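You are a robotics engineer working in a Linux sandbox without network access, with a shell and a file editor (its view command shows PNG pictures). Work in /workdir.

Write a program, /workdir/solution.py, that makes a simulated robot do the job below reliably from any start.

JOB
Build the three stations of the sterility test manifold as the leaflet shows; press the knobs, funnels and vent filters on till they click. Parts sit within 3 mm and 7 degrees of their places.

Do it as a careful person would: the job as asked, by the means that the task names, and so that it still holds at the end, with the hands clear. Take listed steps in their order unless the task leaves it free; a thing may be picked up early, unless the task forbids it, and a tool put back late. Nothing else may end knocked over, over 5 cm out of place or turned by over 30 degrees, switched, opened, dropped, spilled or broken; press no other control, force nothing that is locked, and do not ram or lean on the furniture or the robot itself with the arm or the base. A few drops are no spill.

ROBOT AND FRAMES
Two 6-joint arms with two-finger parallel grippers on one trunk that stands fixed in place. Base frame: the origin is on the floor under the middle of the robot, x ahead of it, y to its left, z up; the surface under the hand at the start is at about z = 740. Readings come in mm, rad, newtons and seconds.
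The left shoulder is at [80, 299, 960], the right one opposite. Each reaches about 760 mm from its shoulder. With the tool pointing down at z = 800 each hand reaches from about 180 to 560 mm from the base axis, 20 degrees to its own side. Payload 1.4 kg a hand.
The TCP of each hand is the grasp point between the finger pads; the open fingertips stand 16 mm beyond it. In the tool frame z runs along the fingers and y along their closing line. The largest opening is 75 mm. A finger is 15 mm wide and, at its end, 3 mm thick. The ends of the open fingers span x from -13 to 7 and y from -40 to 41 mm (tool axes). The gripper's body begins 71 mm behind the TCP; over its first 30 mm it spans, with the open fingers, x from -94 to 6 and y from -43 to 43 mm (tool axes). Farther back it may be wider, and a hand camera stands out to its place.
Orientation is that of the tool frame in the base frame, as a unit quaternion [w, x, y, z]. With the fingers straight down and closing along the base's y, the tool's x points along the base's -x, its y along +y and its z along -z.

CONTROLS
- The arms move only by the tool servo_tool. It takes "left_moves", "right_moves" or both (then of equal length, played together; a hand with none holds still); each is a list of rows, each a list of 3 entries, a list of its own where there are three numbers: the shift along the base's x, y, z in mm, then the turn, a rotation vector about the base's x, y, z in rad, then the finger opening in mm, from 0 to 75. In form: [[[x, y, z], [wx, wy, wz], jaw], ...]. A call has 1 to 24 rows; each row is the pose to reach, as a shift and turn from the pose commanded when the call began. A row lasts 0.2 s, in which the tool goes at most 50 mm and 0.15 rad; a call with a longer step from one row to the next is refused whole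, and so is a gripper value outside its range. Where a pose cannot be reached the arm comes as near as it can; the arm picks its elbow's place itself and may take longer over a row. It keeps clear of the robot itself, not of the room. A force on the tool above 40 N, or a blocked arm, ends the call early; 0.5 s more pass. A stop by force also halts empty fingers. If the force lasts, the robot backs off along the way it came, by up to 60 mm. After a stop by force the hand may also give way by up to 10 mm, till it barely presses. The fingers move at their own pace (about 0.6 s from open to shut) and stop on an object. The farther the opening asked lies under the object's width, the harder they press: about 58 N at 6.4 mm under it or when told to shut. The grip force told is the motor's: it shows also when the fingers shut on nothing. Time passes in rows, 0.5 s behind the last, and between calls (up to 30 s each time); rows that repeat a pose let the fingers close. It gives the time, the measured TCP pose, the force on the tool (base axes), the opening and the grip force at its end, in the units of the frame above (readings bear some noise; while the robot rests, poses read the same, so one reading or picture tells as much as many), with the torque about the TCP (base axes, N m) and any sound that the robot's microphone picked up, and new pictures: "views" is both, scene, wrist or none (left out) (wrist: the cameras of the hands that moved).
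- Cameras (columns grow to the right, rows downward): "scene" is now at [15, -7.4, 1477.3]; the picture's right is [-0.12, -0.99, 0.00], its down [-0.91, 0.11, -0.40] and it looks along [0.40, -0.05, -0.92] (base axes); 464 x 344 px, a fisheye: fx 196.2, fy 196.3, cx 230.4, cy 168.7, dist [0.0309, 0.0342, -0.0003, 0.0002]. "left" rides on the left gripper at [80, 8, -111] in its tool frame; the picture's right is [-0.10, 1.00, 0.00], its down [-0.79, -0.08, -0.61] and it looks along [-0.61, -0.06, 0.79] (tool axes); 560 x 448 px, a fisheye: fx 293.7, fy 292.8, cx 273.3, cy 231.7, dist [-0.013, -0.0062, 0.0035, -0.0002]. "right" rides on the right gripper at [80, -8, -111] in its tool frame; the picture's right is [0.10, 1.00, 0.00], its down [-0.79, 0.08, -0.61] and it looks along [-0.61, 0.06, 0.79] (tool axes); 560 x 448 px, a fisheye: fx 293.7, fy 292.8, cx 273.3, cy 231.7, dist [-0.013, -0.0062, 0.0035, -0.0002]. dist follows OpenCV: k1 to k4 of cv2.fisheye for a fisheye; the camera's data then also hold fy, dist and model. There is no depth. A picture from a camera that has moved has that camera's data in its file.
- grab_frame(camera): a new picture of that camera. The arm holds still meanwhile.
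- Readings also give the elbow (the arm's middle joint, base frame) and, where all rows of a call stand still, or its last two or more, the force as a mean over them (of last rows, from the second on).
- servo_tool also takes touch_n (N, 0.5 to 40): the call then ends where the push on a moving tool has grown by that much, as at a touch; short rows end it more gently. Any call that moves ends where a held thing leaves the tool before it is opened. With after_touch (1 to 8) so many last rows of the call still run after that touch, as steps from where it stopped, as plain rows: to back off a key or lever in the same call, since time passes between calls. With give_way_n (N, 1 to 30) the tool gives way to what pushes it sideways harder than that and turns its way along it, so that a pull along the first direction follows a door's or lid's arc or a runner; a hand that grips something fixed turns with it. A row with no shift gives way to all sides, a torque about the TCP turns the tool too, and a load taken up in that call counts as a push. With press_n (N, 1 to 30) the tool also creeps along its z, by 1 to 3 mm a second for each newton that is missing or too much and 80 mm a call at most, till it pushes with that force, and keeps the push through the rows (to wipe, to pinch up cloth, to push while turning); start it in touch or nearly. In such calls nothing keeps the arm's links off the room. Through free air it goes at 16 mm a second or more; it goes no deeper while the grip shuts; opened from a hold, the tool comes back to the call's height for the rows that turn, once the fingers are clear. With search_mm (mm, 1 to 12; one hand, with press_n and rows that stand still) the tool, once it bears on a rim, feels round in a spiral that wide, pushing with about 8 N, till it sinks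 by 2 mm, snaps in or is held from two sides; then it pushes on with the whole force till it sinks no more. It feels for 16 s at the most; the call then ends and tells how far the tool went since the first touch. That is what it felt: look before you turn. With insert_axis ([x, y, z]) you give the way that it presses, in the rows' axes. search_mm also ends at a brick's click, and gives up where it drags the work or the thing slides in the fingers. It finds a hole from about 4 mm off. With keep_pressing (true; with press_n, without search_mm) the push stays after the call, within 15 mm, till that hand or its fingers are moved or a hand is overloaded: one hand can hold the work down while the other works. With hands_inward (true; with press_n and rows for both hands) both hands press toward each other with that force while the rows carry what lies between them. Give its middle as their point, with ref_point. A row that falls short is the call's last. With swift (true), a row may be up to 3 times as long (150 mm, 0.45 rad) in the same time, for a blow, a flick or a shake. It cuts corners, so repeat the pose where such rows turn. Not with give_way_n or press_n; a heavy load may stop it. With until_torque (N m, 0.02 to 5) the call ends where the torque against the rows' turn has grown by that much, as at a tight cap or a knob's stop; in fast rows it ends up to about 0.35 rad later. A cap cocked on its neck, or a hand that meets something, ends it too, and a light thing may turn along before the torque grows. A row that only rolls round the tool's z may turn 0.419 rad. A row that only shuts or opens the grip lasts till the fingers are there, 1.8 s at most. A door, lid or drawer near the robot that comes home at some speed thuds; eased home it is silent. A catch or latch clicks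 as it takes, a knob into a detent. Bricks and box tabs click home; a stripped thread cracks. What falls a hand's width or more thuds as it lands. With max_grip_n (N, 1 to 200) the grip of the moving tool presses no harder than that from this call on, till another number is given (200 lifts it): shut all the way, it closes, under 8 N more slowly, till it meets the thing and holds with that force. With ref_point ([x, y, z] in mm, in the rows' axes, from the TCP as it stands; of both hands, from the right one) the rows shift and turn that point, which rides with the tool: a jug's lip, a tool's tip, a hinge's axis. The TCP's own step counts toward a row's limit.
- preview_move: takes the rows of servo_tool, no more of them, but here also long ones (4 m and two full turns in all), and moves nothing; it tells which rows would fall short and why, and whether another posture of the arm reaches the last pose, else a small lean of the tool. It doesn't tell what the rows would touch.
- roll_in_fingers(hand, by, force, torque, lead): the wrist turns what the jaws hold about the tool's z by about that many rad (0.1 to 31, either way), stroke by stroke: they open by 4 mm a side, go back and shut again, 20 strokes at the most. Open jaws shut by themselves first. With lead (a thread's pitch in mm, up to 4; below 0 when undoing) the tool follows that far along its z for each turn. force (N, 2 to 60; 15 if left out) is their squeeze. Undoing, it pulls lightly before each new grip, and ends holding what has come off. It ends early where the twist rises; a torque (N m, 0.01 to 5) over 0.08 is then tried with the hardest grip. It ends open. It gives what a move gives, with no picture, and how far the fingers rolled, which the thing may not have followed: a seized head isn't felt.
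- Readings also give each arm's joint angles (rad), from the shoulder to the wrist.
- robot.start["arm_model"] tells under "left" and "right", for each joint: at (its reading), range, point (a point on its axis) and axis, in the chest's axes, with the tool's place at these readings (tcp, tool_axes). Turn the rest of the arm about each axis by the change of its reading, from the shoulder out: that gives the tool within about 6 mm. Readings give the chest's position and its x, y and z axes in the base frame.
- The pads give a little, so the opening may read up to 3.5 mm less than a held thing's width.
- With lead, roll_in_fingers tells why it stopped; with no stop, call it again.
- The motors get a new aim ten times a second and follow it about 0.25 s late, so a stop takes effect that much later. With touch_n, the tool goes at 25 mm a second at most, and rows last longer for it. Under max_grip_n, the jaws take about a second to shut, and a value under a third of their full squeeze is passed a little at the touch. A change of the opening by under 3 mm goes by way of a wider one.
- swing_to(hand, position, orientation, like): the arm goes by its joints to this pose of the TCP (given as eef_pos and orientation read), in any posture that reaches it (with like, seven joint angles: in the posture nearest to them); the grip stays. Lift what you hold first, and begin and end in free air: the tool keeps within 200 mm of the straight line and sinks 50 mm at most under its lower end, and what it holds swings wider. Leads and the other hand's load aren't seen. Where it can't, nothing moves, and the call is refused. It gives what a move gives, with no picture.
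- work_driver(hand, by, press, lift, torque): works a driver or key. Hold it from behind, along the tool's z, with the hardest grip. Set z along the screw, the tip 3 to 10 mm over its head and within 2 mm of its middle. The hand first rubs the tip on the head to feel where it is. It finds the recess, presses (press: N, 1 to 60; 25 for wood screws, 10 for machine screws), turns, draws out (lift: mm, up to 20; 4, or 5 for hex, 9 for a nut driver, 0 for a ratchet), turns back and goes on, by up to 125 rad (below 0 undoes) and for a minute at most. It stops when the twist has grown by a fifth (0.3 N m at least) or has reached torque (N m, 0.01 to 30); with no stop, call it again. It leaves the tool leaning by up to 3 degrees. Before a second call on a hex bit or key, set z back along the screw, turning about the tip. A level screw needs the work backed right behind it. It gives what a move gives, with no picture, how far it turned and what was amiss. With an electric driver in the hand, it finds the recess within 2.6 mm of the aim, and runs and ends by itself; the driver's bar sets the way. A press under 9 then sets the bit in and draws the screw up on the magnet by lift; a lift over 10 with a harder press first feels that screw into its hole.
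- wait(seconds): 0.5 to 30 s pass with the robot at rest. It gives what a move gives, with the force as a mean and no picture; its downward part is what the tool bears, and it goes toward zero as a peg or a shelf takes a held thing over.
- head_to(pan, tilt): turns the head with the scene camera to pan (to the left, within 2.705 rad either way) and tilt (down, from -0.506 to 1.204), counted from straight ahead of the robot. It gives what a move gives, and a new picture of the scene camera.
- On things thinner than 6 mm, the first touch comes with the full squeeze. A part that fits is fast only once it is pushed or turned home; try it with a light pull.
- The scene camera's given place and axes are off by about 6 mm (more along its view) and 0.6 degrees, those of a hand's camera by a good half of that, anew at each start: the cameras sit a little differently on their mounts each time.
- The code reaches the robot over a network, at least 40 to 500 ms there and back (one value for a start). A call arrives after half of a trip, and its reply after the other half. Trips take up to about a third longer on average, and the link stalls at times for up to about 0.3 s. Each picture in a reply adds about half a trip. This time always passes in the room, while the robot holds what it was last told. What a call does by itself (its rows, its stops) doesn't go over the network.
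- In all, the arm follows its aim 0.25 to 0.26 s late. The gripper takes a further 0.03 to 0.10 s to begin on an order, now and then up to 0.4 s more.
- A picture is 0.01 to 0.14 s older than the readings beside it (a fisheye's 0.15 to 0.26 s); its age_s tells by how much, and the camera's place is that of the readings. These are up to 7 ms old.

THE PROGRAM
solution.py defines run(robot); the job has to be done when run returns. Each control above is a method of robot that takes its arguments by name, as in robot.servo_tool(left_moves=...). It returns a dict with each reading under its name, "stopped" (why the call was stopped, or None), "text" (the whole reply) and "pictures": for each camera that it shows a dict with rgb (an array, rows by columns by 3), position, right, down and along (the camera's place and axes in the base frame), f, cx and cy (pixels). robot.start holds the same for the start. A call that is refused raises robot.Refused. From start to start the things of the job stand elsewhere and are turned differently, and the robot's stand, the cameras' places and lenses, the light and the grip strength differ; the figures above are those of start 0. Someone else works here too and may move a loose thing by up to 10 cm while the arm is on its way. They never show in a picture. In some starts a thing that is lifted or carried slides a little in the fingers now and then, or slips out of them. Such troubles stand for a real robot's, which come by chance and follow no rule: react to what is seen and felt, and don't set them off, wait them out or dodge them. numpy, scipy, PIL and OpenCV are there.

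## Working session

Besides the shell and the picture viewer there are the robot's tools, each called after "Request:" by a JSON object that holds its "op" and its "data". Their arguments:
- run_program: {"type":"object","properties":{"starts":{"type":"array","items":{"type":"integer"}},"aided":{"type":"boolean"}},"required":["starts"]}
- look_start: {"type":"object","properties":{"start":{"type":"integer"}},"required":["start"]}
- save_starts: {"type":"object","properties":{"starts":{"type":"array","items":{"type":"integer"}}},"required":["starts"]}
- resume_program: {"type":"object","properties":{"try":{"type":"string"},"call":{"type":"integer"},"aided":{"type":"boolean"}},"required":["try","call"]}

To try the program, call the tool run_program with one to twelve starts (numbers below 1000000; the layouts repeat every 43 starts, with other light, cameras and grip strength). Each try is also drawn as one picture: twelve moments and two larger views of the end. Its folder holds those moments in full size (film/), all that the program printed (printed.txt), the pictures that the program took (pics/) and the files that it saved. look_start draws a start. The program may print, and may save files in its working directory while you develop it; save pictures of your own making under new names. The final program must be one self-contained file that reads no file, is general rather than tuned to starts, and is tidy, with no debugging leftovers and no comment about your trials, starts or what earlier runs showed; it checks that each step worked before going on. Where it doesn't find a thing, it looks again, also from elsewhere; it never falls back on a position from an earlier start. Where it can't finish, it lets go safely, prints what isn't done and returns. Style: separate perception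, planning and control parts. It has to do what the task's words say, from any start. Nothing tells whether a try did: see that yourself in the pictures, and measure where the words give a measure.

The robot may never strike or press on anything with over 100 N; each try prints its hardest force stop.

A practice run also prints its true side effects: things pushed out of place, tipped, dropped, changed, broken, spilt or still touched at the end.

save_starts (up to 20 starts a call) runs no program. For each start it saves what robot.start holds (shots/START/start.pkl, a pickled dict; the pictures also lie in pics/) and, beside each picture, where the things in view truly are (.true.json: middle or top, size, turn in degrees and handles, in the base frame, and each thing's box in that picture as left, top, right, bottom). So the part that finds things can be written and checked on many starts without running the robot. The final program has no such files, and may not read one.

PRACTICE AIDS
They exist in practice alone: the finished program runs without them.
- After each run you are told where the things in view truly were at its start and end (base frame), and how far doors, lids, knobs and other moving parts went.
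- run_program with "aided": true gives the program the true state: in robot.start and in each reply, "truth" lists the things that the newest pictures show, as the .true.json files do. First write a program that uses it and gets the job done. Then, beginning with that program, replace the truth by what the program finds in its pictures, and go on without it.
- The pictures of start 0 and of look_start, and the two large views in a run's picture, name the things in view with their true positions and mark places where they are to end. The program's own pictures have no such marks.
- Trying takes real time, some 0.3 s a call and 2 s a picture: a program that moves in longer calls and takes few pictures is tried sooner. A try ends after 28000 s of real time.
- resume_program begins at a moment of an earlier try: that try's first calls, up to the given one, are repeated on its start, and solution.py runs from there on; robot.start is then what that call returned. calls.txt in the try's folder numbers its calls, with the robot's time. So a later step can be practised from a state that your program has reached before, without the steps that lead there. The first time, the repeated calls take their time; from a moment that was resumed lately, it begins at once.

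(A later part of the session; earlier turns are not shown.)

```bash
cd /workdir/dev && cat src/f_world.py src/g_plan.py
```

```text
# ======================================================================================
# Perception: what stands where
# ======================================================================================


class World:
    """Where the things are, with a Kalman filter over the arms' errors and the landmarks' places."""

    def __init__(self, arms):
        self.arms = arms
        self.landmarks = [Body(shape, pose()) for shape in (MANIFOLD, *BOARDS.values())]
        self.manifold, *self.boards = self.landmarks
        self.scenery, self.loose, self.mounted, self.stale = [], [], [], True
        sizes = np.r_[Arm.ERROR_SIZES.ravel(), Arm.ERROR_SIZES.ravel()]
        self.covariance = np.diag(np.r_[sizes, np.zeros(9)] ** 2)
        self.drift = np.diag(np.r_[0.03 * sizes, [0.3, 0.3, 0.1 * DEG] * 3] ** 2)

    def seated(self, kind, station):
        return Part(kind, self.manifold.pose @ pose(None, (station, *kind.seat)), station)

    def free_seats(self, kind):
        return [self.seated(kind, station) for station in STATIONS if (kind, station) not in self.mounted
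                and (kind not in SITS_ON or (SITS_ON[kind], station) in self.mounted)]

    def next_kind(self):
        return next((kind for kind in KINDS if self.free_seats(kind)), None)

    def built(self):
        return [self.manifold] + [self.seated(*seat) for seat in self.mounted]

    def things(self):
        return self.built() + self.boards + self.scenery + self.loose

    def on_table(self, points, margin=0.0):
        local = points - (self.boards[0].place + self.boards[1].place) / 2
        return (np.abs(local[..., 0] - 90) < 310 - margin) & (np.abs(local[..., 1]) < 600 - margin)

    def floor(self, point):
        """The spot on the table, a board or the manifold's block that lies under a point."""
        tops = [body.shape.hulls[0][5, 3] for body in self.landmarks if body.distance(np.r_[point[:2], TABLE + 3]) < 0]
        return np.r_[point[:2], TABLE + max(tops, default=0)]

    def columns(self, owner):
        """Where the errors of an arm or the place of a landmark lie in the filter's state."""
        if owner in self.arms:
            return 48 * self.arms.index(owner) + np.arange(48)
        return 96 + 3 * self.landmarks.index(owner) + np.arange(3)

    def put(self, landmark, at):
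        """Takes a rough new pose for a landmark and forgets its old one."""
        columns = self.columns(landmark)
        landmark.pose = pose(rot(np.arctan2(at[1, 0], at[0, 0]) * UP), (*at[:2, 3], TABLE))
        self.covariance[columns] = self.covariance[:, columns] = 0
        self.covariance[columns, columns] = np.array([8, 8, 1.5 * DEG]) ** 2

    def take_overview(self, view, least):
        """Finds the large things in a picture of the scene camera and says whether all fit at least so well."""
        fits = [locate(view, assembly_shape(self.mounted), range(250, 700, 100), range(-200, 201, 100), range(0, 360, 5))]
        fits += [locate(view, BOARDS[name], range(300, 700, 100), (side * 230, side * 330), range(-12, 13, 3))
                 for name, side in SIDE.items()]
        fits.append(locate(view, LEAFLET, range(500, 900, 80), range(-160, 161, 80), range(-21, 22, 3)))
        note("overview", [(round(fit.score, 2), fit.free.place) for fit in fits])  #D
        if min(fit.score for fit in fits) < least:
            return False
        for landmark, fit in zip(self.landmarks, fits):
            self.put(landmark, fit.free.pose)
        self.scenery = [fits[-1].free, *find_cloths(view, self.boards[0].place[0] + 220)]
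        return True

    def take_survey(self, views, any_tilt):
        """Registers the hands' views of the table and finds the loose parts in them anew."""
        before, self.loose, self.stale = self.loose, [], False
        for view in 2 * sorted(views, key=lambda view: -len(Outline(view, self.manifold))):
            self.register(view, self.landmarks)
        leaflet = self.scenery[0]
        leaflet.pose[2, 3] = TABLE
        Fit(leaflet, spread((8, 8, 0), (0, 0, 2 * DEG)), views, [leaflet], self.built()).refine((6, 4, 2.5, 1.5))
        searches = [(BASE, BASE.rests), (MEMBRANE, MEMBRANE.rests), (VENT, VENT.rests), (FUNNEL, (0,)), (LID, (0,)),
                    (KNOB, KNOB.rests), (FUNNEL, FUNNEL.rests), (LID, LID.rests)]
        for kind, tilts in searches + [(kind, (22, 60, 120)) for kind in KINDS if any_tilt]:
            if self.lacking(kind):
                hints = [part for part in before if part.kind is kind and part not in self.loose]
                self.loose += find_parts(views, kind, tilts, self, hints)[:self.lacking(kind)]

    def lacking(self, kind):
        return len(STATIONS) - sum(part.kind is kind for part in self.built()[1:] + self.loose)

    def due(self):
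        """The loose parts that may be mounted next; one that lies on the manifold comes first."""
        parts = [part for part in self.loose if part.kind is self.next_kind()]
        return [part for part in parts if self.floor(part.centre)[2] > TABLE + 20][:1] or parts

    def review(self, view, target):
        """Fits a target and the loose parts round it anew to a close view, and looks for those that are gone."""
        self.register(view, self.landmarks)
        for part in [part for part in self.loose if norm(part.centre - target.centre) < 120]:
            others = [other for other in self.built() + self.loose if other is not part]
            if part is not target and view.sees(apply(part.pose, part.shape.points), others).mean() < 0.85:
                continue
            score = refit(view, part, self.things(), (5, 5, 3), 7 * DEG).score
            mark = score * likeness(view, part)
            if mark < 0.36 or (part is target and (mark < 0.48 or part.tilt > 20 * DEG)):
                self.loose.remove(part)
                found = [each for each in find_parts([view], part.kind, part.kind.rests, self, [part])
                         if norm(each.centre - part.centre) < 130] + [part] * int(score > 0.55)
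                self.loose += found[:1]
                self.stale |= not found

    def sighted(self, view, kind, station):
        """A part as it sits once mounted, going by where the view shows the part under it."""
        seat = self.seated(kind, station)
        if kind in SITS_ON:
            built = self.built()
            support = built[1 + self.mounted.index((SITS_ON[kind], station))]
            fit = refit(view, support, built, (1.2, 1.2, 0.6), 0.6 * DEG)
            seat.pose = support.pose @ inv(fit.prior) @ seat.pose
        return seat

    def inspect(self, view, kind, station, slack):
        """The part that a view shows at a seat, if any, and whether it sits home to within a slack."""
        self.register(view, [self.manifold])
        seat = self.sighted(view, kind, station)
        part = Part(kind, seat.pose)
        others = [thing for thing, place in zip(self.built(), [None, *self.mounted]) if place != (kind, station)]
        if refit(view, part, others, 2, 3 * DEG).score * likeness(view, part) < 0.38:
            return None, False
        off, tilt = part.centre - seat.centre, angle_between(part.axis, seat.axis)
        return part, norm(off[:2]) < slack and off[2] + kind.radius * tilt < slack and tilt < 6 * DEG

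    def register(self, view, landmarks):
        """Fits a hand's view to landmarks, learns from the result, and returns those that it found."""
        play = self.columns(view.arm)[-6:]
        self.covariance += self.drift
        self.covariance[play] = self.covariance[:, play] = view.arm.errors[-1] = 0
        self.covariance[play, play] = Arm.ERROR_SIZES[-1] ** 2
        view.pose = view.arm.tool(view.joints) @ view.arm.camera
        return [landmark for landmark in landmarks if self.match(view, landmark)]

    def match(self, view, landmark):
        arm, place = view.arm, self.columns(landmark)
        slopes = np.zeros((6, len(self.covariance)))
        slopes[:, self.columns(arm)] = arm.error_slopes(view.joints, view.eye)
        slopes[:, place] = -np.c_[np.eye(6)[:, :2], np.r_[np.cross(UP, view.eye - landmark.place), UP]]
        built, firm = self.built(), [landmark]
        if landmark is self.manifold:
            firm += [part for part in built[1:] if part.kind in (KNOB, BASE, FUNNEL)]
        fit = Fit(view, slopes @ self.covariance @ slopes.T, [view], firm, built + self.loose)
        if norm(landmark.place - view.eye) > 480 or sum(map(len, fit.outlines())) < 0.12 * len(landmark.shape.points):
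            return False
        fit.search()
        note(f"register {shape_name(landmark.shape)} pic {view.number} score {fit.score:.2f} n {fit.count} surprise {fit.surprise():.1f}", tw(twist_between(fit.prior, view.pose)))  #D
        if fit.score < (0.37 if fit.surprise() < 12 else 0.42) or fit.surprise() > 40:
            view.pose = fit.prior
            return False
        gain = self.covariance @ slopes.T @ np.linalg.inv(fit.prior_covariance)
        change = gain @ twist_between(fit.prior, view.pose)
        self.covariance -= gain @ (fit.prior_covariance - fit.covariance) @ gain.T
        seen_from = inv(landmark.pose) @ view.pose
        for each in self.arms:
            each.errors += change[self.columns(each)].reshape(8, 6)
        for each in self.landmarks:
            each.pose = nudged(each.pose, np.insert(change[self.columns(each)], 2, [0, 0, 0]))
        view.pose = landmark.pose @ seen_from
        arm.errors[-1] += twist_between(pose(), inv(arm.tool(view.joints)) @ view.pose @ inv(arm.camera))
        return True
# ======================================================================================
# Planning: grasps and paths
# ======================================================================================

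LEANS = np.arange(-180, 180, 7.5) * DEG
TURNS = np.array([pose(rot(angle * UP)) for angle in np.arange(0, 360, 8) * DEG])
APPROACH = 45.0
# The mast, the shoulders and the beam that bears them, with the distance that the robot keeps from itself.
ROBOT = Body(Shape(tubes=[(0, 0, 0, 1600, 70, 0), (60, 300, 800, 1020, 76, 0), (60, -300, 800, 1020, 76, 0)],
                   hulls=[[*box_hull((-400, -465, 783), (167, 465, 867)), (0.707, 0, 0.707, 724), (0.707, 0, -0.707, -442.5)]]),
             pose())
TABLETOP = Body(Shape(hulls=[[(0, 0, 1, TABLE)]]), pose())


def hand_balls(opening):
    """Balls (x, y, z, radius) in the tool frame that fill the fingers, the gripper and its camera."""
    balls = [(x, y, -93, 23) for x in (-72, -44, -16) for y in (-22, 22)]
    balls += [(-44, 0, -130, 38), (-44, 0, -175, 45), (-44, 0, -240, 45)]
    balls += [(x, 0, -122, 10) for x in (10, 28, 46, 64)] + [(87, y, -120, 13.5) for y in (-9, 9)]
    balls += [(-93, y, -70, 4) for y in (-39, -13, 13, 39)]
    balls += [(x, side * (opening / 2 + 16), z, 8) for x, z in ((-85, -61), (-64, -61), (-1, -61), (-1, -49)) for side in (-1, 1)]
    for z, radius, back, count in ((14.4, 1.6, -6, 3), (8, 1.8, -10, 4), (0, 2.5, -15, 4), (-12, 3.6, -21, 4),
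                                   (-25, 6, -27, 3), (-41, 9, -35, 3), (-59, 12, -45, 3)):
        balls += [(x, side * (opening / 2 + radius), z, radius)
                  for x in np.linspace(back, 6.3 - radius, count) for side in (-1, 1)]
    return np.array(balls)


def sight_balls(opening):
    """Balls in the tool frame along the camera's view of what lies between the fingers."""
    return np.linspace((80, 0, -111, -10), (5, 0, 25, opening / 2 - 8), 9)


def load_balls(kind, grip):
    """Balls in the tool frame that fill a held part."""
    balls = []
    for _, _, z0, z1, outer, _ in kind.shape.tubes:
        radius = min(outer, (z1 - z0) / 2, 8)
        balls += [(*apply(grip, ((outer - radius) * np.cos(a), (outer - radius) * np.sin(a), z)), radius)
                  for a in np.arange(0, 6.2, 20 / outer) for z in {z0 + radius, z1 - radius}]
    return np.array(balls)


def clearance(poses, balls, obstacles):
    """For each tool pose, how far the balls stay from the obstacles, up to 30 mm."""
    centres = poses[:, None, :3, 3] + balls[:, :3] @ poses[:, :3, :3].transpose(0, 2, 1)
    gaps = np.full(len(poses), 30.0)
    extent = norm(balls[:, :3]) + balls[:, 3]
    for body in obstacles:
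        away = body.distance(poses[:, :3, 3])
        for group in (extent < 45, (extent >= 45) & (extent < 110), extent >= 110):
            near = np.flatnonzero(away - extent[group].max(initial=-np.inf) < gaps)
            if len(near):
                gap = body.distance(centres[np.ix_(near, group)]) - balls[group, 3]
                gaps[near] = np.minimum(gaps[near], gap.min(1))
    return gaps


def opening_for(kind):
    return 2 * kind.radius + 13


def grasp(kind, lean, short=0.0):
    """The tool's pose in a part's frame, with the fingers leaning from the part's axis and pinching short of it."""
    height = kind.middle + (kind.hold - kind.middle) * np.clip(2 * np.cos(lean), -1, 1) * (0.6 if short else 1)
    return pose(facing(0, lean), (-short * np.sign(lean), 0, height)) @ pose(None, (1 - 3 * np.sin(2 * lean), 0, -11))


def rising(places):
    """The way up from each place; near the robot's beam it slants away from that."""
    return UP + np.clip((235 - places[..., :1]) / 70, 0, 0.7) * AHEAD


def backed_off(poses, distance):
    """Tool poses drawn back upward in the plane between the fingers."""
    closing, way, moved = poses[..., :3, 1], rising(poses[..., :3, 3]), poses.copy()
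    moved[..., :3, 3] += distance * unit(way - (way * closing).sum(-1, keepdims=True) * closing)
    return moved


def rate_poses(arm, poses, opening, obstacles, raised=0.0):
    """A cost for taking or leaving a part with the tool at each pose; infinite where it cannot be done."""
    shape, poses = poses.shape[:-2], poses.reshape(-1, 4, 4)
    joints, over = arm.solve_roughly(poses), arm.solve_roughly(backed_off(poses, APPROACH))
    leeway = np.minimum(arm.leeway(joints), arm.leeway(over))
    slant = np.arccos(np.clip(-poses[:, 2, 2], -1, 1))
    costs = (3 * np.exp(-np.maximum(leeway, 0) / 0.15) + 0.25 * joints[:, 5] ** 2 + (slant / (40 * DEG)) ** 4
             + 3 * poses[:, 2, 1] ** 2)
    costs[(leeway < 0.05) | (slant > 70 * DEG)] = np.inf
    balls = hand_balls(opening)
    body, with_sight = balls[:, 2] < -65, np.vstack([balls, sight_balls(opening)])
    checks = [(arm.as_read(each), with_sight, [ROBOT], 2.5) for each in (joints, over)]
    checks += [(backed_off(poses, distance), balls[group], obstacles, weight) for group, distance, weight
               in ((~body, raised, 1.5), (~body, raised + 8, 5), (body, 0, 10), (..., APPROACH, 2))]
    for tools, group, bodies, weight in checks:
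        alive = np.flatnonzero(costs < np.inf)
        gaps = clearance(tools[alive], group, bodies)
        costs[alive] += np.where(gaps < 0.5, np.inf, weight * np.exp(-np.maximum(gaps, 0) / 5))
    return costs.reshape(shape)


def poses_around(part, grasps):
    """The tool poses for each grasp, turned to every side round the part's axis."""
    return pose(turn_onto(UP, part.axis), part.place) @ TURNS @ np.array(grasps)[:, None]


def find_path(arm, start, end, balls, obstacles):
    """Joint waypoints from start to end that rise as far as it takes to stay clear."""
    def raised(joints, height):
        tool = shifted(arm.as_read(joints), max(0, height - arm.as_read(joints)[2, 3]) * UP)
        inward = unit((arm.links[0] - tool[:3, 3]) * [1, 1, 0])
        poses = np.array([shifted(tool, pull * inward + push * AHEAD)
                          for pull in (0, 15, 30, 60, 90, 130, -30, -60) for push in (0, 15, 30, 60)])
        tries, room = arm.solve_as_read(poses), min(10, clearance(arm.as_read(joints[None]), balls, [ROBOT])[0] - 0.1)
        return next(iter(tries[(arm.leeway(tries) > 0.004) & (clearance(poses, balls, [ROBOT]) > room)]), joints)

    def spare(steps):
        """By how much the steps keep more distance than they should; near the ends they need less."""
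        poses = np.array([arm.tool(joints) for joints in steps])
        gaps, own = clearance(poses, balls, obstacles), clearance(arm.as_read(steps), balls, [ROBOT])
        gone = np.r_[0, np.cumsum(norm(np.diff(poses[:, :3, 3], axis=0)))]
        wanted = np.minimum(22, np.minimum(gaps[0] + 0.1 * gone, gaps[-1] + 0.1 * (gone[-1] - gone)) - 3)
        return min((gaps - wanted).min(), own.min() + 2 - min(own[0], own[-1], 12))

    best, lowest = (-np.inf, None), min(arm.as_read(joints)[2, 3] for joints in (start, end))
    if norm((arm.as_read(end) - arm.as_read(start))[:2, 3]) > 120:
        lowest = max(lowest, TABLE + 85 + (balls[:, 2] + balls[:, 3]).max())
    midway = arm.solve_as_read(pose(facing(0, 15 * DEG), arm.links[0] + (380, 0, 0)))
    midway[0] = (start[0] + end[0]) / 2
    for detour, rise in itertools.product(([], [midway]), (0, 30, 60, 90, 120, 160, 200)):
        way = np.array([start, raised(start, lowest + rise), *detour, raised(end, lowest + rise), end])
        least = spare(filled_in(way, 0.04))
        if least >= 0:
            return way
        if least > best[0] + 1:
            best = (least, way)
    note("no clear path", best[0])  #D
    return best[1]


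@dataclass
class Choice:
    """A way to take a part, or to leave the held one as that part stands: the arm and the tool's pose."""
    cost: float = np.inf
    arm: Arm = None
    part: Part = None
    tool: np.ndarray = None


def cheapest(choices):
    return min([Choice(), *choices], key=lambda choice: choice.cost)


class Planner:
    """Chooses how to get parts to their seats, by way of stops on the table where one grasp will not do."""

    REGRIP = 4.0
    STOPS = np.array([(290, 0), (500, 0), (300, 200), (300, -200), (420, 420), (420, -420)])

    def __init__(self, world):
        self.world, self.dice = world, np.random.default_rng(0)
        self.vary([])

    def vary(self, failures):
        """Takes the postures in which steps have failed, and makes sure that the same is not tried again and again."""
        self.failures = failures
        self.whims = self.dice.uniform(0, min(len(failures), 3), (len(self.world.arms), len(LEANS)))
        self.sidestep = self.dice.uniform(-1, 1, 3) * min(len(failures), 2) * [20, 20, 5]

    def obstacles(self, without=None):
        return [TABLETOP] + [body for body in self.world.things() if body is not without]

    def lookout(self, arm, x, y, z, heading, lean):
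        """The joint angles for the nearest free pose to one from which to look, or None."""
        wanted = pose(facing(arm.side * heading * DEG, lean * DEG), (x, arm.side * y, z) + self.sidestep)
        shifts = sorted(itertools.product((0, -30, -60, -90, -130, -170, 40), (0, 50 * arm.side), (0, 30, 60)), key=norm)
        poses = np.array([shifted(wanted, shift) for shift in shifts])
        joints, balls = arm.solve_roughly(poses), hand_balls(75)
        free = ((arm.leeway(joints) > 0.02) & (clearance(poses, balls, self.obstacles()) >= 28)
                & (clearance(arm.as_read(joints), balls, [ROBOT]) >= 8))
        return arm.solve(poses[free.argmax()]) if free.any() else None

    def best_sides(self, arm, part, grasps, without=None, near=None, raised=0.0):
        """For each grasp, the cost and the tool pose of the best side from which to come at a part."""
        poses = poses_around(part, grasps)
        costs = rate_poses(arm, poses, opening_for(part.kind), self.obstacles(without), raised)
        over = arm.solve_roughly(backed_off(poses, APPROACH))
        costs += sum(3 * np.exp(-(norm(over - postures[arm]) / 0.5) ** 2) for postures in self.failures)
        if near is not None:
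            costs += 2 * np.minimum(norm(over - near), 1)
        return costs.min(1), poses[np.arange(len(grasps)), costs.argmin(1)]

    def stops(self, kind, without):
        """The ways in which a part can be laid on the bare table."""
        spots = np.array(list(itertools.product(range(250, 620, 15), range(-480, 481, 15), [TABLE])))
        room = np.min([body.distance(spots + 3 * UP) for body in self.obstacles(without)[1:]], axis=0) - kind.radius
        crowding = np.where((room > 15) & self.world.on_table(spots, 50), 300 * np.exp(-room.clip(0) / 25), 1e4)
        chosen = {(crowding + norm(spots[:, :2] - stop)).argmin() for stop in self.STOPS}
        axes = directions([tilt for tilt in kind.rests if tilt <= 90], 45)
        return [resting(kind, axis, spots[k]) for k in chosen if crowding[k] < 1e4 for axis in axes]

    def prospects(self, kind, stops, without):
        """The cost that is left for a part held by each arm in each grasp, and for one that lies at each stop."""
        grasps = [grasp(kind, lean) for lean in LEANS]
        costs = np.array([[self.best_sides(arm, part, grasps, without)[0] for arm in self.world.arms]
                          for part in stops + self.world.free_seats(kind)])
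        at_stops, left = costs[:len(stops)], np.zeros(0)
        poor_sight = 0.5 * (LEANS / (30 * DEG) - 0.5).clip(-2, 2) ** 2 + kind.radius / 10 * (-LEANS / (30 * DEG)).clip(0, 1)
        onward = 1.5 * costs[len(stops):].min(0) + poor_sight
        for _ in range(3 if stops else 0):
            left = self.REGRIP + (at_stops + onward).min((1, 2))
            onward = np.minimum(onward, (at_stops + left[:, None, None]).min(0))
        return onward, left

    def picking(self, parts, arms, near=None):
        """The best way to take one of the parts; one at the edge of reach is pinched short."""
        kind, without = parts[0].kind, parts[0] if len(parts) == 1 else None
        takes, reach = [], 5 + kind.radius / 4
        for short, extra in itertools.product((0, reach / 2, reach), (0, -2.5 * DEG, 2.5 * DEG)):
            grasps = [grasp(kind, lean + extra, short) for lean in LEANS]
            for arm, part in itertools.product(arms, parts):
                costs, poses = self.best_sides(arm, part, grasps, part, near)
                takes.append((arm, part, costs + 3 * (short / reach) ** 2, poses))
            least = min(costs.min() for _, _, costs, _ in takes)
            if least < 4:
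                break

        def best(stops):
            onward, choices = self.prospects(kind, stops, without)[0] + self.whims, []
            for arm, part, costs, poses in takes:
                total = costs + onward[self.world.arms.index(arm)]
                choices.append(Choice(total.min(), arm, part, poses[total.argmin()]))
            return cheapest(choices)

        direct = best([])
        return direct if direct.cost <= least + self.REGRIP + 2 else best(self.stops(kind, without))

    def placing(self, arm, grip, ends, raised):
        """The best way to leave a held part at one of the ends, which come with the cost that is left there."""
        sides = [self.best_sides(arm, end, [inv(grip)], raised=raised) for end, _ in ends]
        return cheapest(Choice(costs[0] * (1 if end.station is None else 1.5) + left, arm, end, poses[0])
                        for (end, left), (costs, poses) in zip(ends, sides))

    def delivery(self, arm, kind, grip, to_seat):
        """The best way to bring a held part to a seat or else to a stop, if need be with the fingers landing first."""
        direct = self.placing(arm, grip, [(seat, 0) for seat in self.world.free_seats(kind) if to_seat], 5)
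        if direct.cost < self.REGRIP + 3:
            return direct
        stops = self.stops(kind, None)
        ends = list(zip(stops, np.minimum(self.prospects(kind, stops, None)[1], 100) + 1))
        choice = cheapest([direct, self.placing(arm, grip, ends, 2)])
        return choice if choice.cost < np.inf else self.placing(arm, grip, ends, 20)
```

```bash
cd /workdir/dev && cat src/h_control.py src/i_job.py
```

```text
# ======================================================================================
# Control: one hand
# ======================================================================================


class Setback(Exception):
    """A step did not work out."""


def descent(arm, place, height):
    """Where a way down onto a place passes a height. It slants a little, so that the shoulder never turns back."""
    return height * (UP + 0.2 * unit(np.cross(arm.side * UP, place - arm.links[0])))


class Hand:
    """Moves one arm by joint waypoints. The joints are springs with friction, so it pushes by aiming beyond."""

    STIFFNESS = np.array([80, 80, 80, 10, 10, 10]) * 1000.0
    FRICTION = np.array([2.5, 7.0, 3.0, 1.5, 3.5, 3.0]) / 1000
    LEAD = 2.7  # by which the aim runs ahead of a hand that sinks slowly

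    def __init__(self, robot, name):
        self.robot, self.name, self.arm = robot, name, Arm(name)
        self.held, self.first_grip, self.grip, self.clicks = None, None, None, 0
        self.calibrated = self.creeping = self.aim_lost = False
        self.read(robot.start)
        self.aim, self.jaw = self.joints.copy(), 75.0

    @property
    def tool(self):
        return self.arm.tool(self.joints)

    @property
    def load(self):
        """Where the lower end of the held part is."""
        return (self.tool @ self.grip)[:3, 3]

    def read(self, reply):
        joints = np.delete(reply[f"{self.name}_joint angles"], 2)
        finer = self.arm.solve_as_read(pose(self.arm.as_read(joints)[:3, :3], reply[f"{self.name}_eef_pos"]))
        self.joints = finer if np.abs(finer - joints).max() < 0.02 else joints
        self.width, sounds = reply[f"{self.name}_grip_width"], str(reply.get("heard"))
        self.clicks += sounds.count("snap") + sounds.count("click") - sounds.count("pop")

    def look(self):
        view = View(self.robot.grab_frame(camera=self.name)["pictures"][self.name])
        view.arm, view.joints, view.pose = self.arm, self.joints, self.tool @ self.arm.camera
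        opening = 2 * self.held.radius + 2 if self.held else self.width
        view.screens = [Body(BEAM, inv(view.pose)), Body(gripper_shapes(self.arm.side, opening)[1], inv(self.arm.camera))]
        if self.held:
            view.screens.append(Body(self.held.shape, inv(self.arm.camera) @ self.grip))
        keep_view(view, self)  #D
        return view

    def holds(self, kind):
        return -5 < self.width - 2 * kind.radius < 2

    def send(self, aims):
        """Plays joint aims as rows."""
        self.creeping = False
        while aims:
            start, rows, last = self.arm.as_read(self.aim), [], np.zeros(6)
            for aim in aims[:24]:
                twist = twist_between(start, self.arm.as_read(aim))
                if rows and norm(twist[3:] - last[3:]) > 0.148:
                    break
                rows.append([twist[:3].tolist(), twist[3:].tolist(), float(self.jaw)])
                last = twist
            reply = self.robot.servo_tool(**{f"{self.name}_moves": rows})
            dump("move", self.name, self.joints, self.aim, aims[:len(rows)], sys._getframe(2).f_code.co_name)  #D
            self.read(reply)
            dump("moved", self.joints)  #D
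            self.aim, aims = aims[len(rows) - 1], aims[len(rows):]
            if reply["stopped"] or any("out of reach" in key for key in reply):
                self.read(self.robot.wait(seconds=0.5))
                self.aim, self.aim_lost = self.joints.copy(), True
                raise Setback(f"the {self.name} arm stopped: {reply['stopped'] or 'out of reach'}")

    def follow(self, waypoints, speed=1.0):
        """Goes through joint waypoints, easing in and out; speed is a share of the top speed."""
        way = filled_in([self.aim, *map(self.arm.within_limits, waypoints)], 0.1)
        poses = self.arm.as_read(way)
        twists = np.array([twist_between(a, b) for a, b in zip(poses, poses[1:])])
        rows = np.c_[norm(twists[:, :3]) / 46, norm(twists[:, 3:]) / 0.13, np.abs(np.diff(way, axis=0)) / 0.14].max(1)
        gone = np.r_[0, np.cumsum(rows + 1e-9)]
        share = np.linspace(0, 1, int(1.5 * gone[-1] / speed) + 2)[1:]
        share -= 0.5 * np.sin(2 * np.pi * share) / (2 * np.pi)
        aims = np.array([np.interp(share * gone[-1], gone, column) for column in way.T]).T
        self.send([*aims, aims[-1]])

    def find_aim(self):
        """Learns in free air where the motors aim after a stop: midway between where they come to rest from both sides."""
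        rests = []
        for sway in (3, -3, 3, -3):
            self.follow([self.aim + sway * self.FRICTION * [1, 1, 1, -1, 1, 1], self.aim], 0.2)
            rests.append(self.joints)
        note("  AIM FOUND", (np.mean(rests, axis=0) - self.aim) * 1000)  #D
        self.aim, self.aim_lost = np.mean(rests, axis=0), False

    def slide(self, goal, speed=0.4):
        """Takes the true tool straight to a pose."""
        start, twist = self.tool, twist_between(self.tool, goal)
        way = [self.arm.solve(nudged(start, share * twist)) for share in np.linspace(0, 1, int(norm(twist[:3]) / 8) + 2)[1:]]
        self.follow([end + self.FRICTION * np.tanh((end - self.joints) / 0.002) for end in way], speed)

    def lead(self, point):
        """How far the aim lies beyond where a point of the hand has got to."""
        return self.arm.jacobian(self.joints, point)[:3] @ (self.aim - self.joints)

    def creep(self, point, places, speed=0.15):
        """Takes a point of the hand down through places that lie on in the way it was going.

        The last two joints keep still and the aim keeps most of its lead, so that friction and play cancel out.
        """
        local, joints, way = apply(inv(self.tool), point), self.joints, []
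        excess = (self.lead(point) + descent(self.arm, point, self.LEAD)) * [0.3, 0.3, 0 if self.creeping else 0.67]
        for start, end in zip([point, *places], places):
            for place in np.linspace(start, end, int(norm(end - start) / 6) + 2)[1:] - excess:
                for _ in range(2):
                    now = apply(self.arm.tool(joints), local)
                    slopes = np.vstack([self.arm.jacobian(joints, now)[:3] * [1, 1, 1, 1, 0, 0], (0, 150, 150, 150, 0, 0)])
                    joints = self.arm.advance(joints, slopes, np.r_[place - now, slopes[3] @ (self.joints - joints)])
                way.append(self.aim + joints - self.joints)
        self.follow(way, speed)
        self.creeping = True

    def sink(self, point, places):
        """Creeps down from place to place, each stretch making up for what the last one missed, till it is blocked."""
        local = apply(inv(self.tool), point)
        for place in places:
            point = apply(self.tool, local)
            if point[2] > place[2] + 0.8 and not (self.creeping and self.lead(point)[2] < -4 * self.LEAD):
                self.creep(point, [place])

    def press(self, point, force):
        """Pushes down with a force at a point of the hand."""
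        push = -force * self.arm.jacobian(self.joints, point)[2] / self.STIFFNESS
        with suppress(Setback):
            self.follow([self.joints + push * min(1, 0.14 / np.abs(push).max())], 0.4)

    def set_jaw(self, opening):
        self.jaw = opening
        self.send([self.aim] * 2)
# ======================================================================================
# Control: the job
# ======================================================================================

# Tool poses from which the left hand looks over its half of the table: x, y, z, heading, lean.
LOOKOUTS = ((280, 470, 950, 10, -5), (280, 150, 950, -15, -5), (430, 120, 920, -20, 10), (480, 230, 920, -95, 0),
            (460, 420, 920, 85, 0), (450, 400, 900, 5, 15))
OTHER_LOOKOUTS = ((300, 520, 900, 120, 0), (500, 520, 900, 45, 20), (580, 300, 900, 0, 25), (540, 80, 900, -60, 15),
                  (330, 60, 900, -130, 0), (270, 300, 900, -60, -10))
# How far the tries at a seat aim off, round by round; after the last round the part is gripped anew.
AIMS = ((-0.3, -0.3, 0.9, -1.3), (0.3, 1.8, -2.2, -0.8))


def aligned(tool, part, goal):
    """The tool pose that puts a part, held as it is, onto the goal with the least turn."""
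    return shifted(turned(tool, turn_onto(part.axis, goal.axis), part.place), goal.place - part.place)


class Job:
    """Mounts the parts in the leaflet's order."""

    def __init__(self, robot):
        self.robot = robot
        self.hands = {name: Hand(robot, name) for name in SIDE}
        self.world = World([hand.arm for hand in self.hands.values()])
        self.planner = Planner(self.world)
        self.tries, self.silent, self.failures = 0, 0, []

    def route(self, hand, end):
        balls = hand_balls(max(hand.jaw, hand.width))
        if hand.held:
            balls = np.vstack([balls, load_balls(hand.held, hand.grip)])
        hand.follow(find_path(hand.arm, hand.joints, end, balls, self.planner.obstacles())[1:], 0.7 if hand.held else 1.0)
        if hand.aim_lost:
            hand.find_aim()
            hand.follow([end], 0.4)

    def park(self, *hands):
        for hand in hands:
            side = hand.arm.side
            end = hand.arm.solve_as_read(pose(facing(side * 50 * DEG, 0), (270, side * 540, 980)))
            if np.abs(hand.joints - end).max() > 0.1:
                self.route(hand, end)

    def travel(self, hand, end):
        self.park(*(other for other in self.hands.values() if other is not hand))
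        self.route(hand, end)

    def overview(self):
        self.park(*self.hands.values())
        for pan, tilt, least in ((0, 1.1, 0.41), (0.3, 0.95, 0.41), (-0.3, 1.2, 0.39), (0.05, 1.0, 0.34)):
            if self.world.take_overview(View(self.robot.head_to(pan=pan, tilt=tilt)["pictures"]["scene"]), least):
                return
        raise Setback("the manifold, a board or the leaflet is not to be seen")

    def survey(self):
        """Looks over the whole table, and from more places if parts are missing or things keep going wrong."""
        self.overview()
        views = []
        for lookouts in (LOOKOUTS, OTHER_LOOKOUTS):
            for hand, lookout in itertools.product(self.hands.values(), lookouts):
                joints, hand.jaw = self.planner.lookout(hand.arm, *lookout), 75
                if joints is not None:
                    self.travel(hand, joints)
                    views.append(hand.look())
                    hand.calibrated = hand.calibrated or fit_camera(views[-1], hand.width)
            self.world.take_survey(views, any_tilt=lookouts is OTHER_LOOKOUTS)
            keep_world(self.world)  #D
            if len(self.failures) < 3 and not any(map(self.world.lacking, KINDS)):
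                break

    def fetch(self):
        """Picks up a part that is due, after a close look at it."""
        kind, parts, arms, near = self.world.next_kind(), self.world.due(), self.world.arms, None
        for _ in range(4):
            choice = self.planner.picking(parts, arms, near) if parts else Choice()
            if choice.cost == np.inf:
                self.world.stale |= near is None
                raise Setback(f"no {kind.name} can be taken as things stand")
            note("===== fetch" if near is None else "  replan", kind.name, round(choice.cost, 1), choice.arm.name, choice.part.place, choice.arm.solve(choice.tool))  #D
            hand, over = self.hands[choice.arm.name], choice.arm.solve(backed_off(choice.tool, APPROACH))
            if near is not None and np.abs(over - near).max() < 0.25:
                return self.take(hand, choice)
            hand.jaw = opening_for(kind)
            self.travel(hand, over)
            self.world.review(hand.look(), choice.part)
            parts = [part for part in self.world.loose if part.kind is kind and norm(part.centre - choice.part.centre) < 20]
            arms, near = [hand.arm], hand.joints
            if self.world.stale or not parts:
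                raise Setback(f"things have moved round the {kind.name}")
        raise Setback(f"found no steady way to take the {kind.name}")

    def straddle(self, hand, choice):
        """Lowers the open fingers round a part and says whether they got to the right height."""
        part = choice.part
        offset = choice.tool[:3, 3] - part.centre
        for slack in (1.2, 1.8, 3.0):
            hand.slide(backed_off(choice.tool, APPROACH - 10), 0.6)
            hand.slide(backed_off(choice.tool, 14))
            if refit(hand.look(), part, self.world.things(), 2, 1.5 * DEG).score < 0.33:
                break
            choice.tool[:3, 3] = part.centre + offset
            hand.sink(hand.tool[:3, 3], [backed_off(choice.tool, height)[:3, 3] for height in (8, 3.5, 0, 0)])
            note("  take miss", polar(hand, hand.tool[:3, 3] - choice.tool[:3, 3]))  #D
            if abs(hand.tool[2, 3] - choice.tool[2, 3]) < slack:
                return True
        hand.slide(backed_off(choice.tool, APPROACH))
        return False

    def take(self, hand, choice):
        part, kind = choice.part, choice.part.kind
        if not self.straddle(hand, choice):
            raise Setback(f"the fingers do not get round the {kind.name}")
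        hand.set_jaw(0)
        note("  closed", hand.width, 2 * kind.radius)  #D
        if not hand.holds(kind):
            self.release(hand, kind)
            raise Setback(f"the {kind.name} was not gripped")
        held = Part(kind, inv(hand.tool) @ part.pose)
        squared = turned(held.pose, turn_onto(held.axis, held.axis * [1, 0, 1]), held.centre)
        hand.held, self.tries = kind, 0
        hand.grip = hand.first_grip = shifted(squared, held.centre * [0, -1, 0])
        self.world.loose.remove(part)
        on_bare_table = self.world.floor(part.centre)[2] == TABLE
        hand.slide(shifted(hand.tool, 35 * (rising(part.centre) if on_bare_table else UP)))

    def release(self, hand, kind):
        hand.held = None
        hand.set_jaw(opening_for(kind) - 3)
        hand.slide(backed_off(hand.tool, APPROACH))

    def sight(self, hand, landmarks, afresh):
        """Takes a picture while carrying; returns it, the held part as it is seen, and the landmarks found."""
        view = hand.look()
        found = self.world.register(view, landmarks)
        screen = view.screens.pop()
        for grip, slip in ((hand.grip, 1.0), (hand.first_grip, 2.5), (hand.first_grip, 7.0))[afresh:]:
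            fit = fit_held(view, hand.held, grip, slip, self.world.built())
            if fit.score > 0.42:
                break
        else:
            raise Setback(f"the {hand.held.name} is not to be seen in the fingers")
        hand.grip, screen.pose = inv(hand.tool) @ fit.free.pose, inv(view.pose) @ fit.free.pose
        view.screens.append(screen)
        return view, fit.free, found

    def sight_seat(self, hand, station, afresh=False):
        """Takes a picture over a seat and returns the held part as it is and as it should end up."""
        view, part, found = self.sight(hand, [self.world.manifold], afresh)
        if not found:
            hand.slide(shifted(hand.tool, 20 * UP))
            self.overview()
            raise Setback("the manifold is not where it was")
        return part, self.world.sighted(view, hand.held, station)

    def deliver(self, hand, to_seat):
        choice = self.planner.delivery(hand.arm, hand.held, hand.grip, to_seat)
        if choice.cost == np.inf:
            raise Setback(f"found no place to leave the {hand.held.name}")
        note("===== deliver", round(choice.cost, 1), choice.part.station, choice.part.place, choice.arm.solve(choice.tool), "slant", round(angle_between(-choice.tool[:3, 2], UP) / DEG))  #D
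        if choice.part.station is None:
            self.set_down(hand, choice)
        else:
            self.mount(hand, choice)

    def set_down(self, hand, choice):
        goal = choice.part
        self.travel(hand, hand.arm.solve(shifted(choice.tool, APPROACH * UP)))
        self.attempt(self.sight, hand, self.world.landmarks, True)
        down = aligned(hand.tool, Part(goal.kind, hand.tool @ hand.grip), goal)
        hand.slide(shifted(down, 15 * UP))
        hand.sink(hand.tool[:3, 3], [down[:3, 3] + height * UP for height in (5, -1, -4)])
        note("  set down", hand.tool[:3, 3] - down[:3, 3], force_of(hand))  #D
        hand.follow([hand.joints])
        self.world.loose.append(goal)
        self.release(hand, goal.kind)

    def mount(self, hand, choice):
        """Puts the held part into a seat. Later tries aim off along the line of sight, where pictures tell least."""
        kind, station = hand.held, choice.part.station
        over = kind.depth * UP + descent(hand.arm, choice.part.place, 42)
        self.travel(hand, hand.arm.solve(shifted(choice.tool, over)))
        hand.clicks = 0
        for bias in AIMS[self.tries - 1]:
            part, seat = self.sight_seat(hand, station, afresh=True)
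            if angle_between(part.axis, seat.axis) > 12 * DEG:
                raise Setback(f"the {kind.name} has turned in the fingers")
            sight_line = unit(part.centre - (hand.tool @ hand.arm.camera)[:3, 3]) * [1, 1, 0]
            if self.insert(hand, part, seat, bias * sight_line):
                break
            hand.slide(shifted(hand.tool, (seat.place[2] + kind.depth + 12 - hand.load[2]) * UP), 0.2)
            hand.slide(shifted(hand.tool, seat.place + over - hand.load))
        else:
            raise Setback(f"the {kind.name} does not go into its seat")
        self.release(hand, kind)
        self.confirm(hand, kind, station)

    def insert(self, hand, part, seat, bias):
        """Comes down on the seat in stages, pushes the part home, and says whether it is in."""
        kind = part.kind

        def over_rim(height):
            return seat.place + bias + kind.depth * UP + descent(hand.arm, seat.place, height)

        hand.slide(shifted(aligned(hand.tool, part, seat), over_rim(20) - seat.place), 0.3)
        hand.sink(hand.load, [over_rim(14)])
        part, seat = self.sight_seat(hand, seat.station)
        note("  stage1 off", polar(hand, part.place - over_rim(14)), "tilt", round(angle_between(part.axis, seat.axis) / DEG, 1))  #D
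        hand.sink(part.place, [over_rim(8), over_rim(3.5)])
        part, seat = self.sight_seat(hand, seat.station)
        note("  stage2 off", polar(hand, part.place - over_rim(3.5)), "tilt", round(angle_between(part.axis, seat.axis) / DEG, 1), "bias", polar(hand, bias))  #D
        if norm((part.place - over_rim(4))[:2]) > 2.2 or angle_between(part.axis, seat.axis) > 3.5 * DEG:
            return False
        hand.creep(part.place, [over_rim(0.5), over_rim(0.5) - 5.5 * UP], 0.07)
        note("  entered", polar(hand, hand.load - seat.place), "of", kind.depth, "force", force_of(hand))  #D
        if (hand.load - seat.place)[2] > kind.depth - 2.2:
            hand.press(hand.load, 4)
            note("  NUDGED", polar(hand, hand.load - seat.place))  #D
            if not self.is_in(hand, seat.station):
                return False
        hand.creeping = True
        hand.creep(hand.load, [np.r_[hand.load[:2], seat.place[2] - 2]])
        note("  slid", polar(hand, hand.load - seat.place), "force", force_of(hand))  #D
        return self.push_home(hand, seat) or self.is_in(hand, seat.station)

    def push_home(self, hand, seat):
        """Presses ever harder till all that should click has clicked and stays so; says whether the part got home."""
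        clicks = seat.kind.clicks
        for force in (8 if clicks else 4, 10, 14, 20):
            if hand.clicks < 1:
                hand.press(hand.load, force)
                note("  pressed", force, polar(hand, hand.load - seat.place), "force", force_of(hand))  #D
            low = (hand.load - seat.place)[2] < 1.5
            hand.follow([hand.joints], 0.6)
            if hand.clicks >= clicks:
                return clicks or low
        return False

    def is_in(self, hand, station):
        """Whether a picture shows the held part inside its seat, or just over it and free to sink in."""
        hand.follow([hand.joints])
        part, seat = self.sight_seat(hand, station)
        kind, off = part.kind, part.place - seat.place
        note("  ON RIM?", polar(hand, off))  #D
        inside = off[2] < kind.depth - 2 and norm(off[:2]) < 4
        return hand.clicks > 0 or inside or (kind is MEMBRANE and off[2] < kind.depth + 3 and norm(off[:2]) < 1)

    def confirm(self, hand, kind, station):
        """Counts a part as mounted once it has clicked, or looks home and needs no click or gave none at three grips."""
        part, home = self.world.inspect(hand.look(), kind, station, 2.5 + 0.2 * len(self.failures))
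        note("  CHECK", kind.name, "home", home, "clicked", hand.clicks)  #D
        self.silent += home
        if hand.clicks > 0 if kind.clicks and self.silent < 3 else home:
            self.world.mounted.append((kind, station))
            return
        self.world.loose += [part] if part else []
        self.world.stale |= not part
        raise Setback(f"the {kind.name} is not home")

    def step(self):
        """Does the next thing that is to be done."""
        for hand in self.hands.values():
            if hand.held and not hand.holds(hand.held):
                kind, hand.held, self.world.stale = hand.held, None, True
                raise Setback(f"the {kind.name} has slipped out")
            if hand.held:
                self.tries += 1
                return self.deliver(hand, to_seat=self.tries <= len(AIMS))
        return self.survey() if self.world.stale else self.fetch()

    def attempt(self, action, *arguments):
        try:
            action(*arguments)
        except (Setback, self.robot.Refused) as setback:
            print(setback)
            note("SETBACK", setback)  #D
            return False
        return True

    def run(self):
        steps = 0
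        while self.world.next_kind() and steps < 50 and len(self.failures) < 16:
            if not dev_go_on(): break  #D
            count, steps = len(self.world.mounted), steps + 1
            if not self.attempt(self.step):
                self.failures.append({hand.arm: hand.joints for hand in self.hands.values()})
                self.world.stale |= len(self.failures) % 4 == 0
            if len(self.world.mounted) > count:
                steps, self.silent, self.failures = 0, 0, []
            self.planner.vary(self.failures)
        for hand in self.hands.values():
            for _ in range(3):
                if hand.held:
                    self.attempt(self.deliver, hand, False)
            self.attempt(self.park, hand)
        for kind, (number, station) in itertools.product(KINDS, enumerate(STATIONS, 1)):
            if (kind, station) not in self.world.mounted:
                print(f"not done: the {kind.name} of station {number}")


def run(robot):
    robot = Spy(robot)  #D
    Job(robot).run()
```

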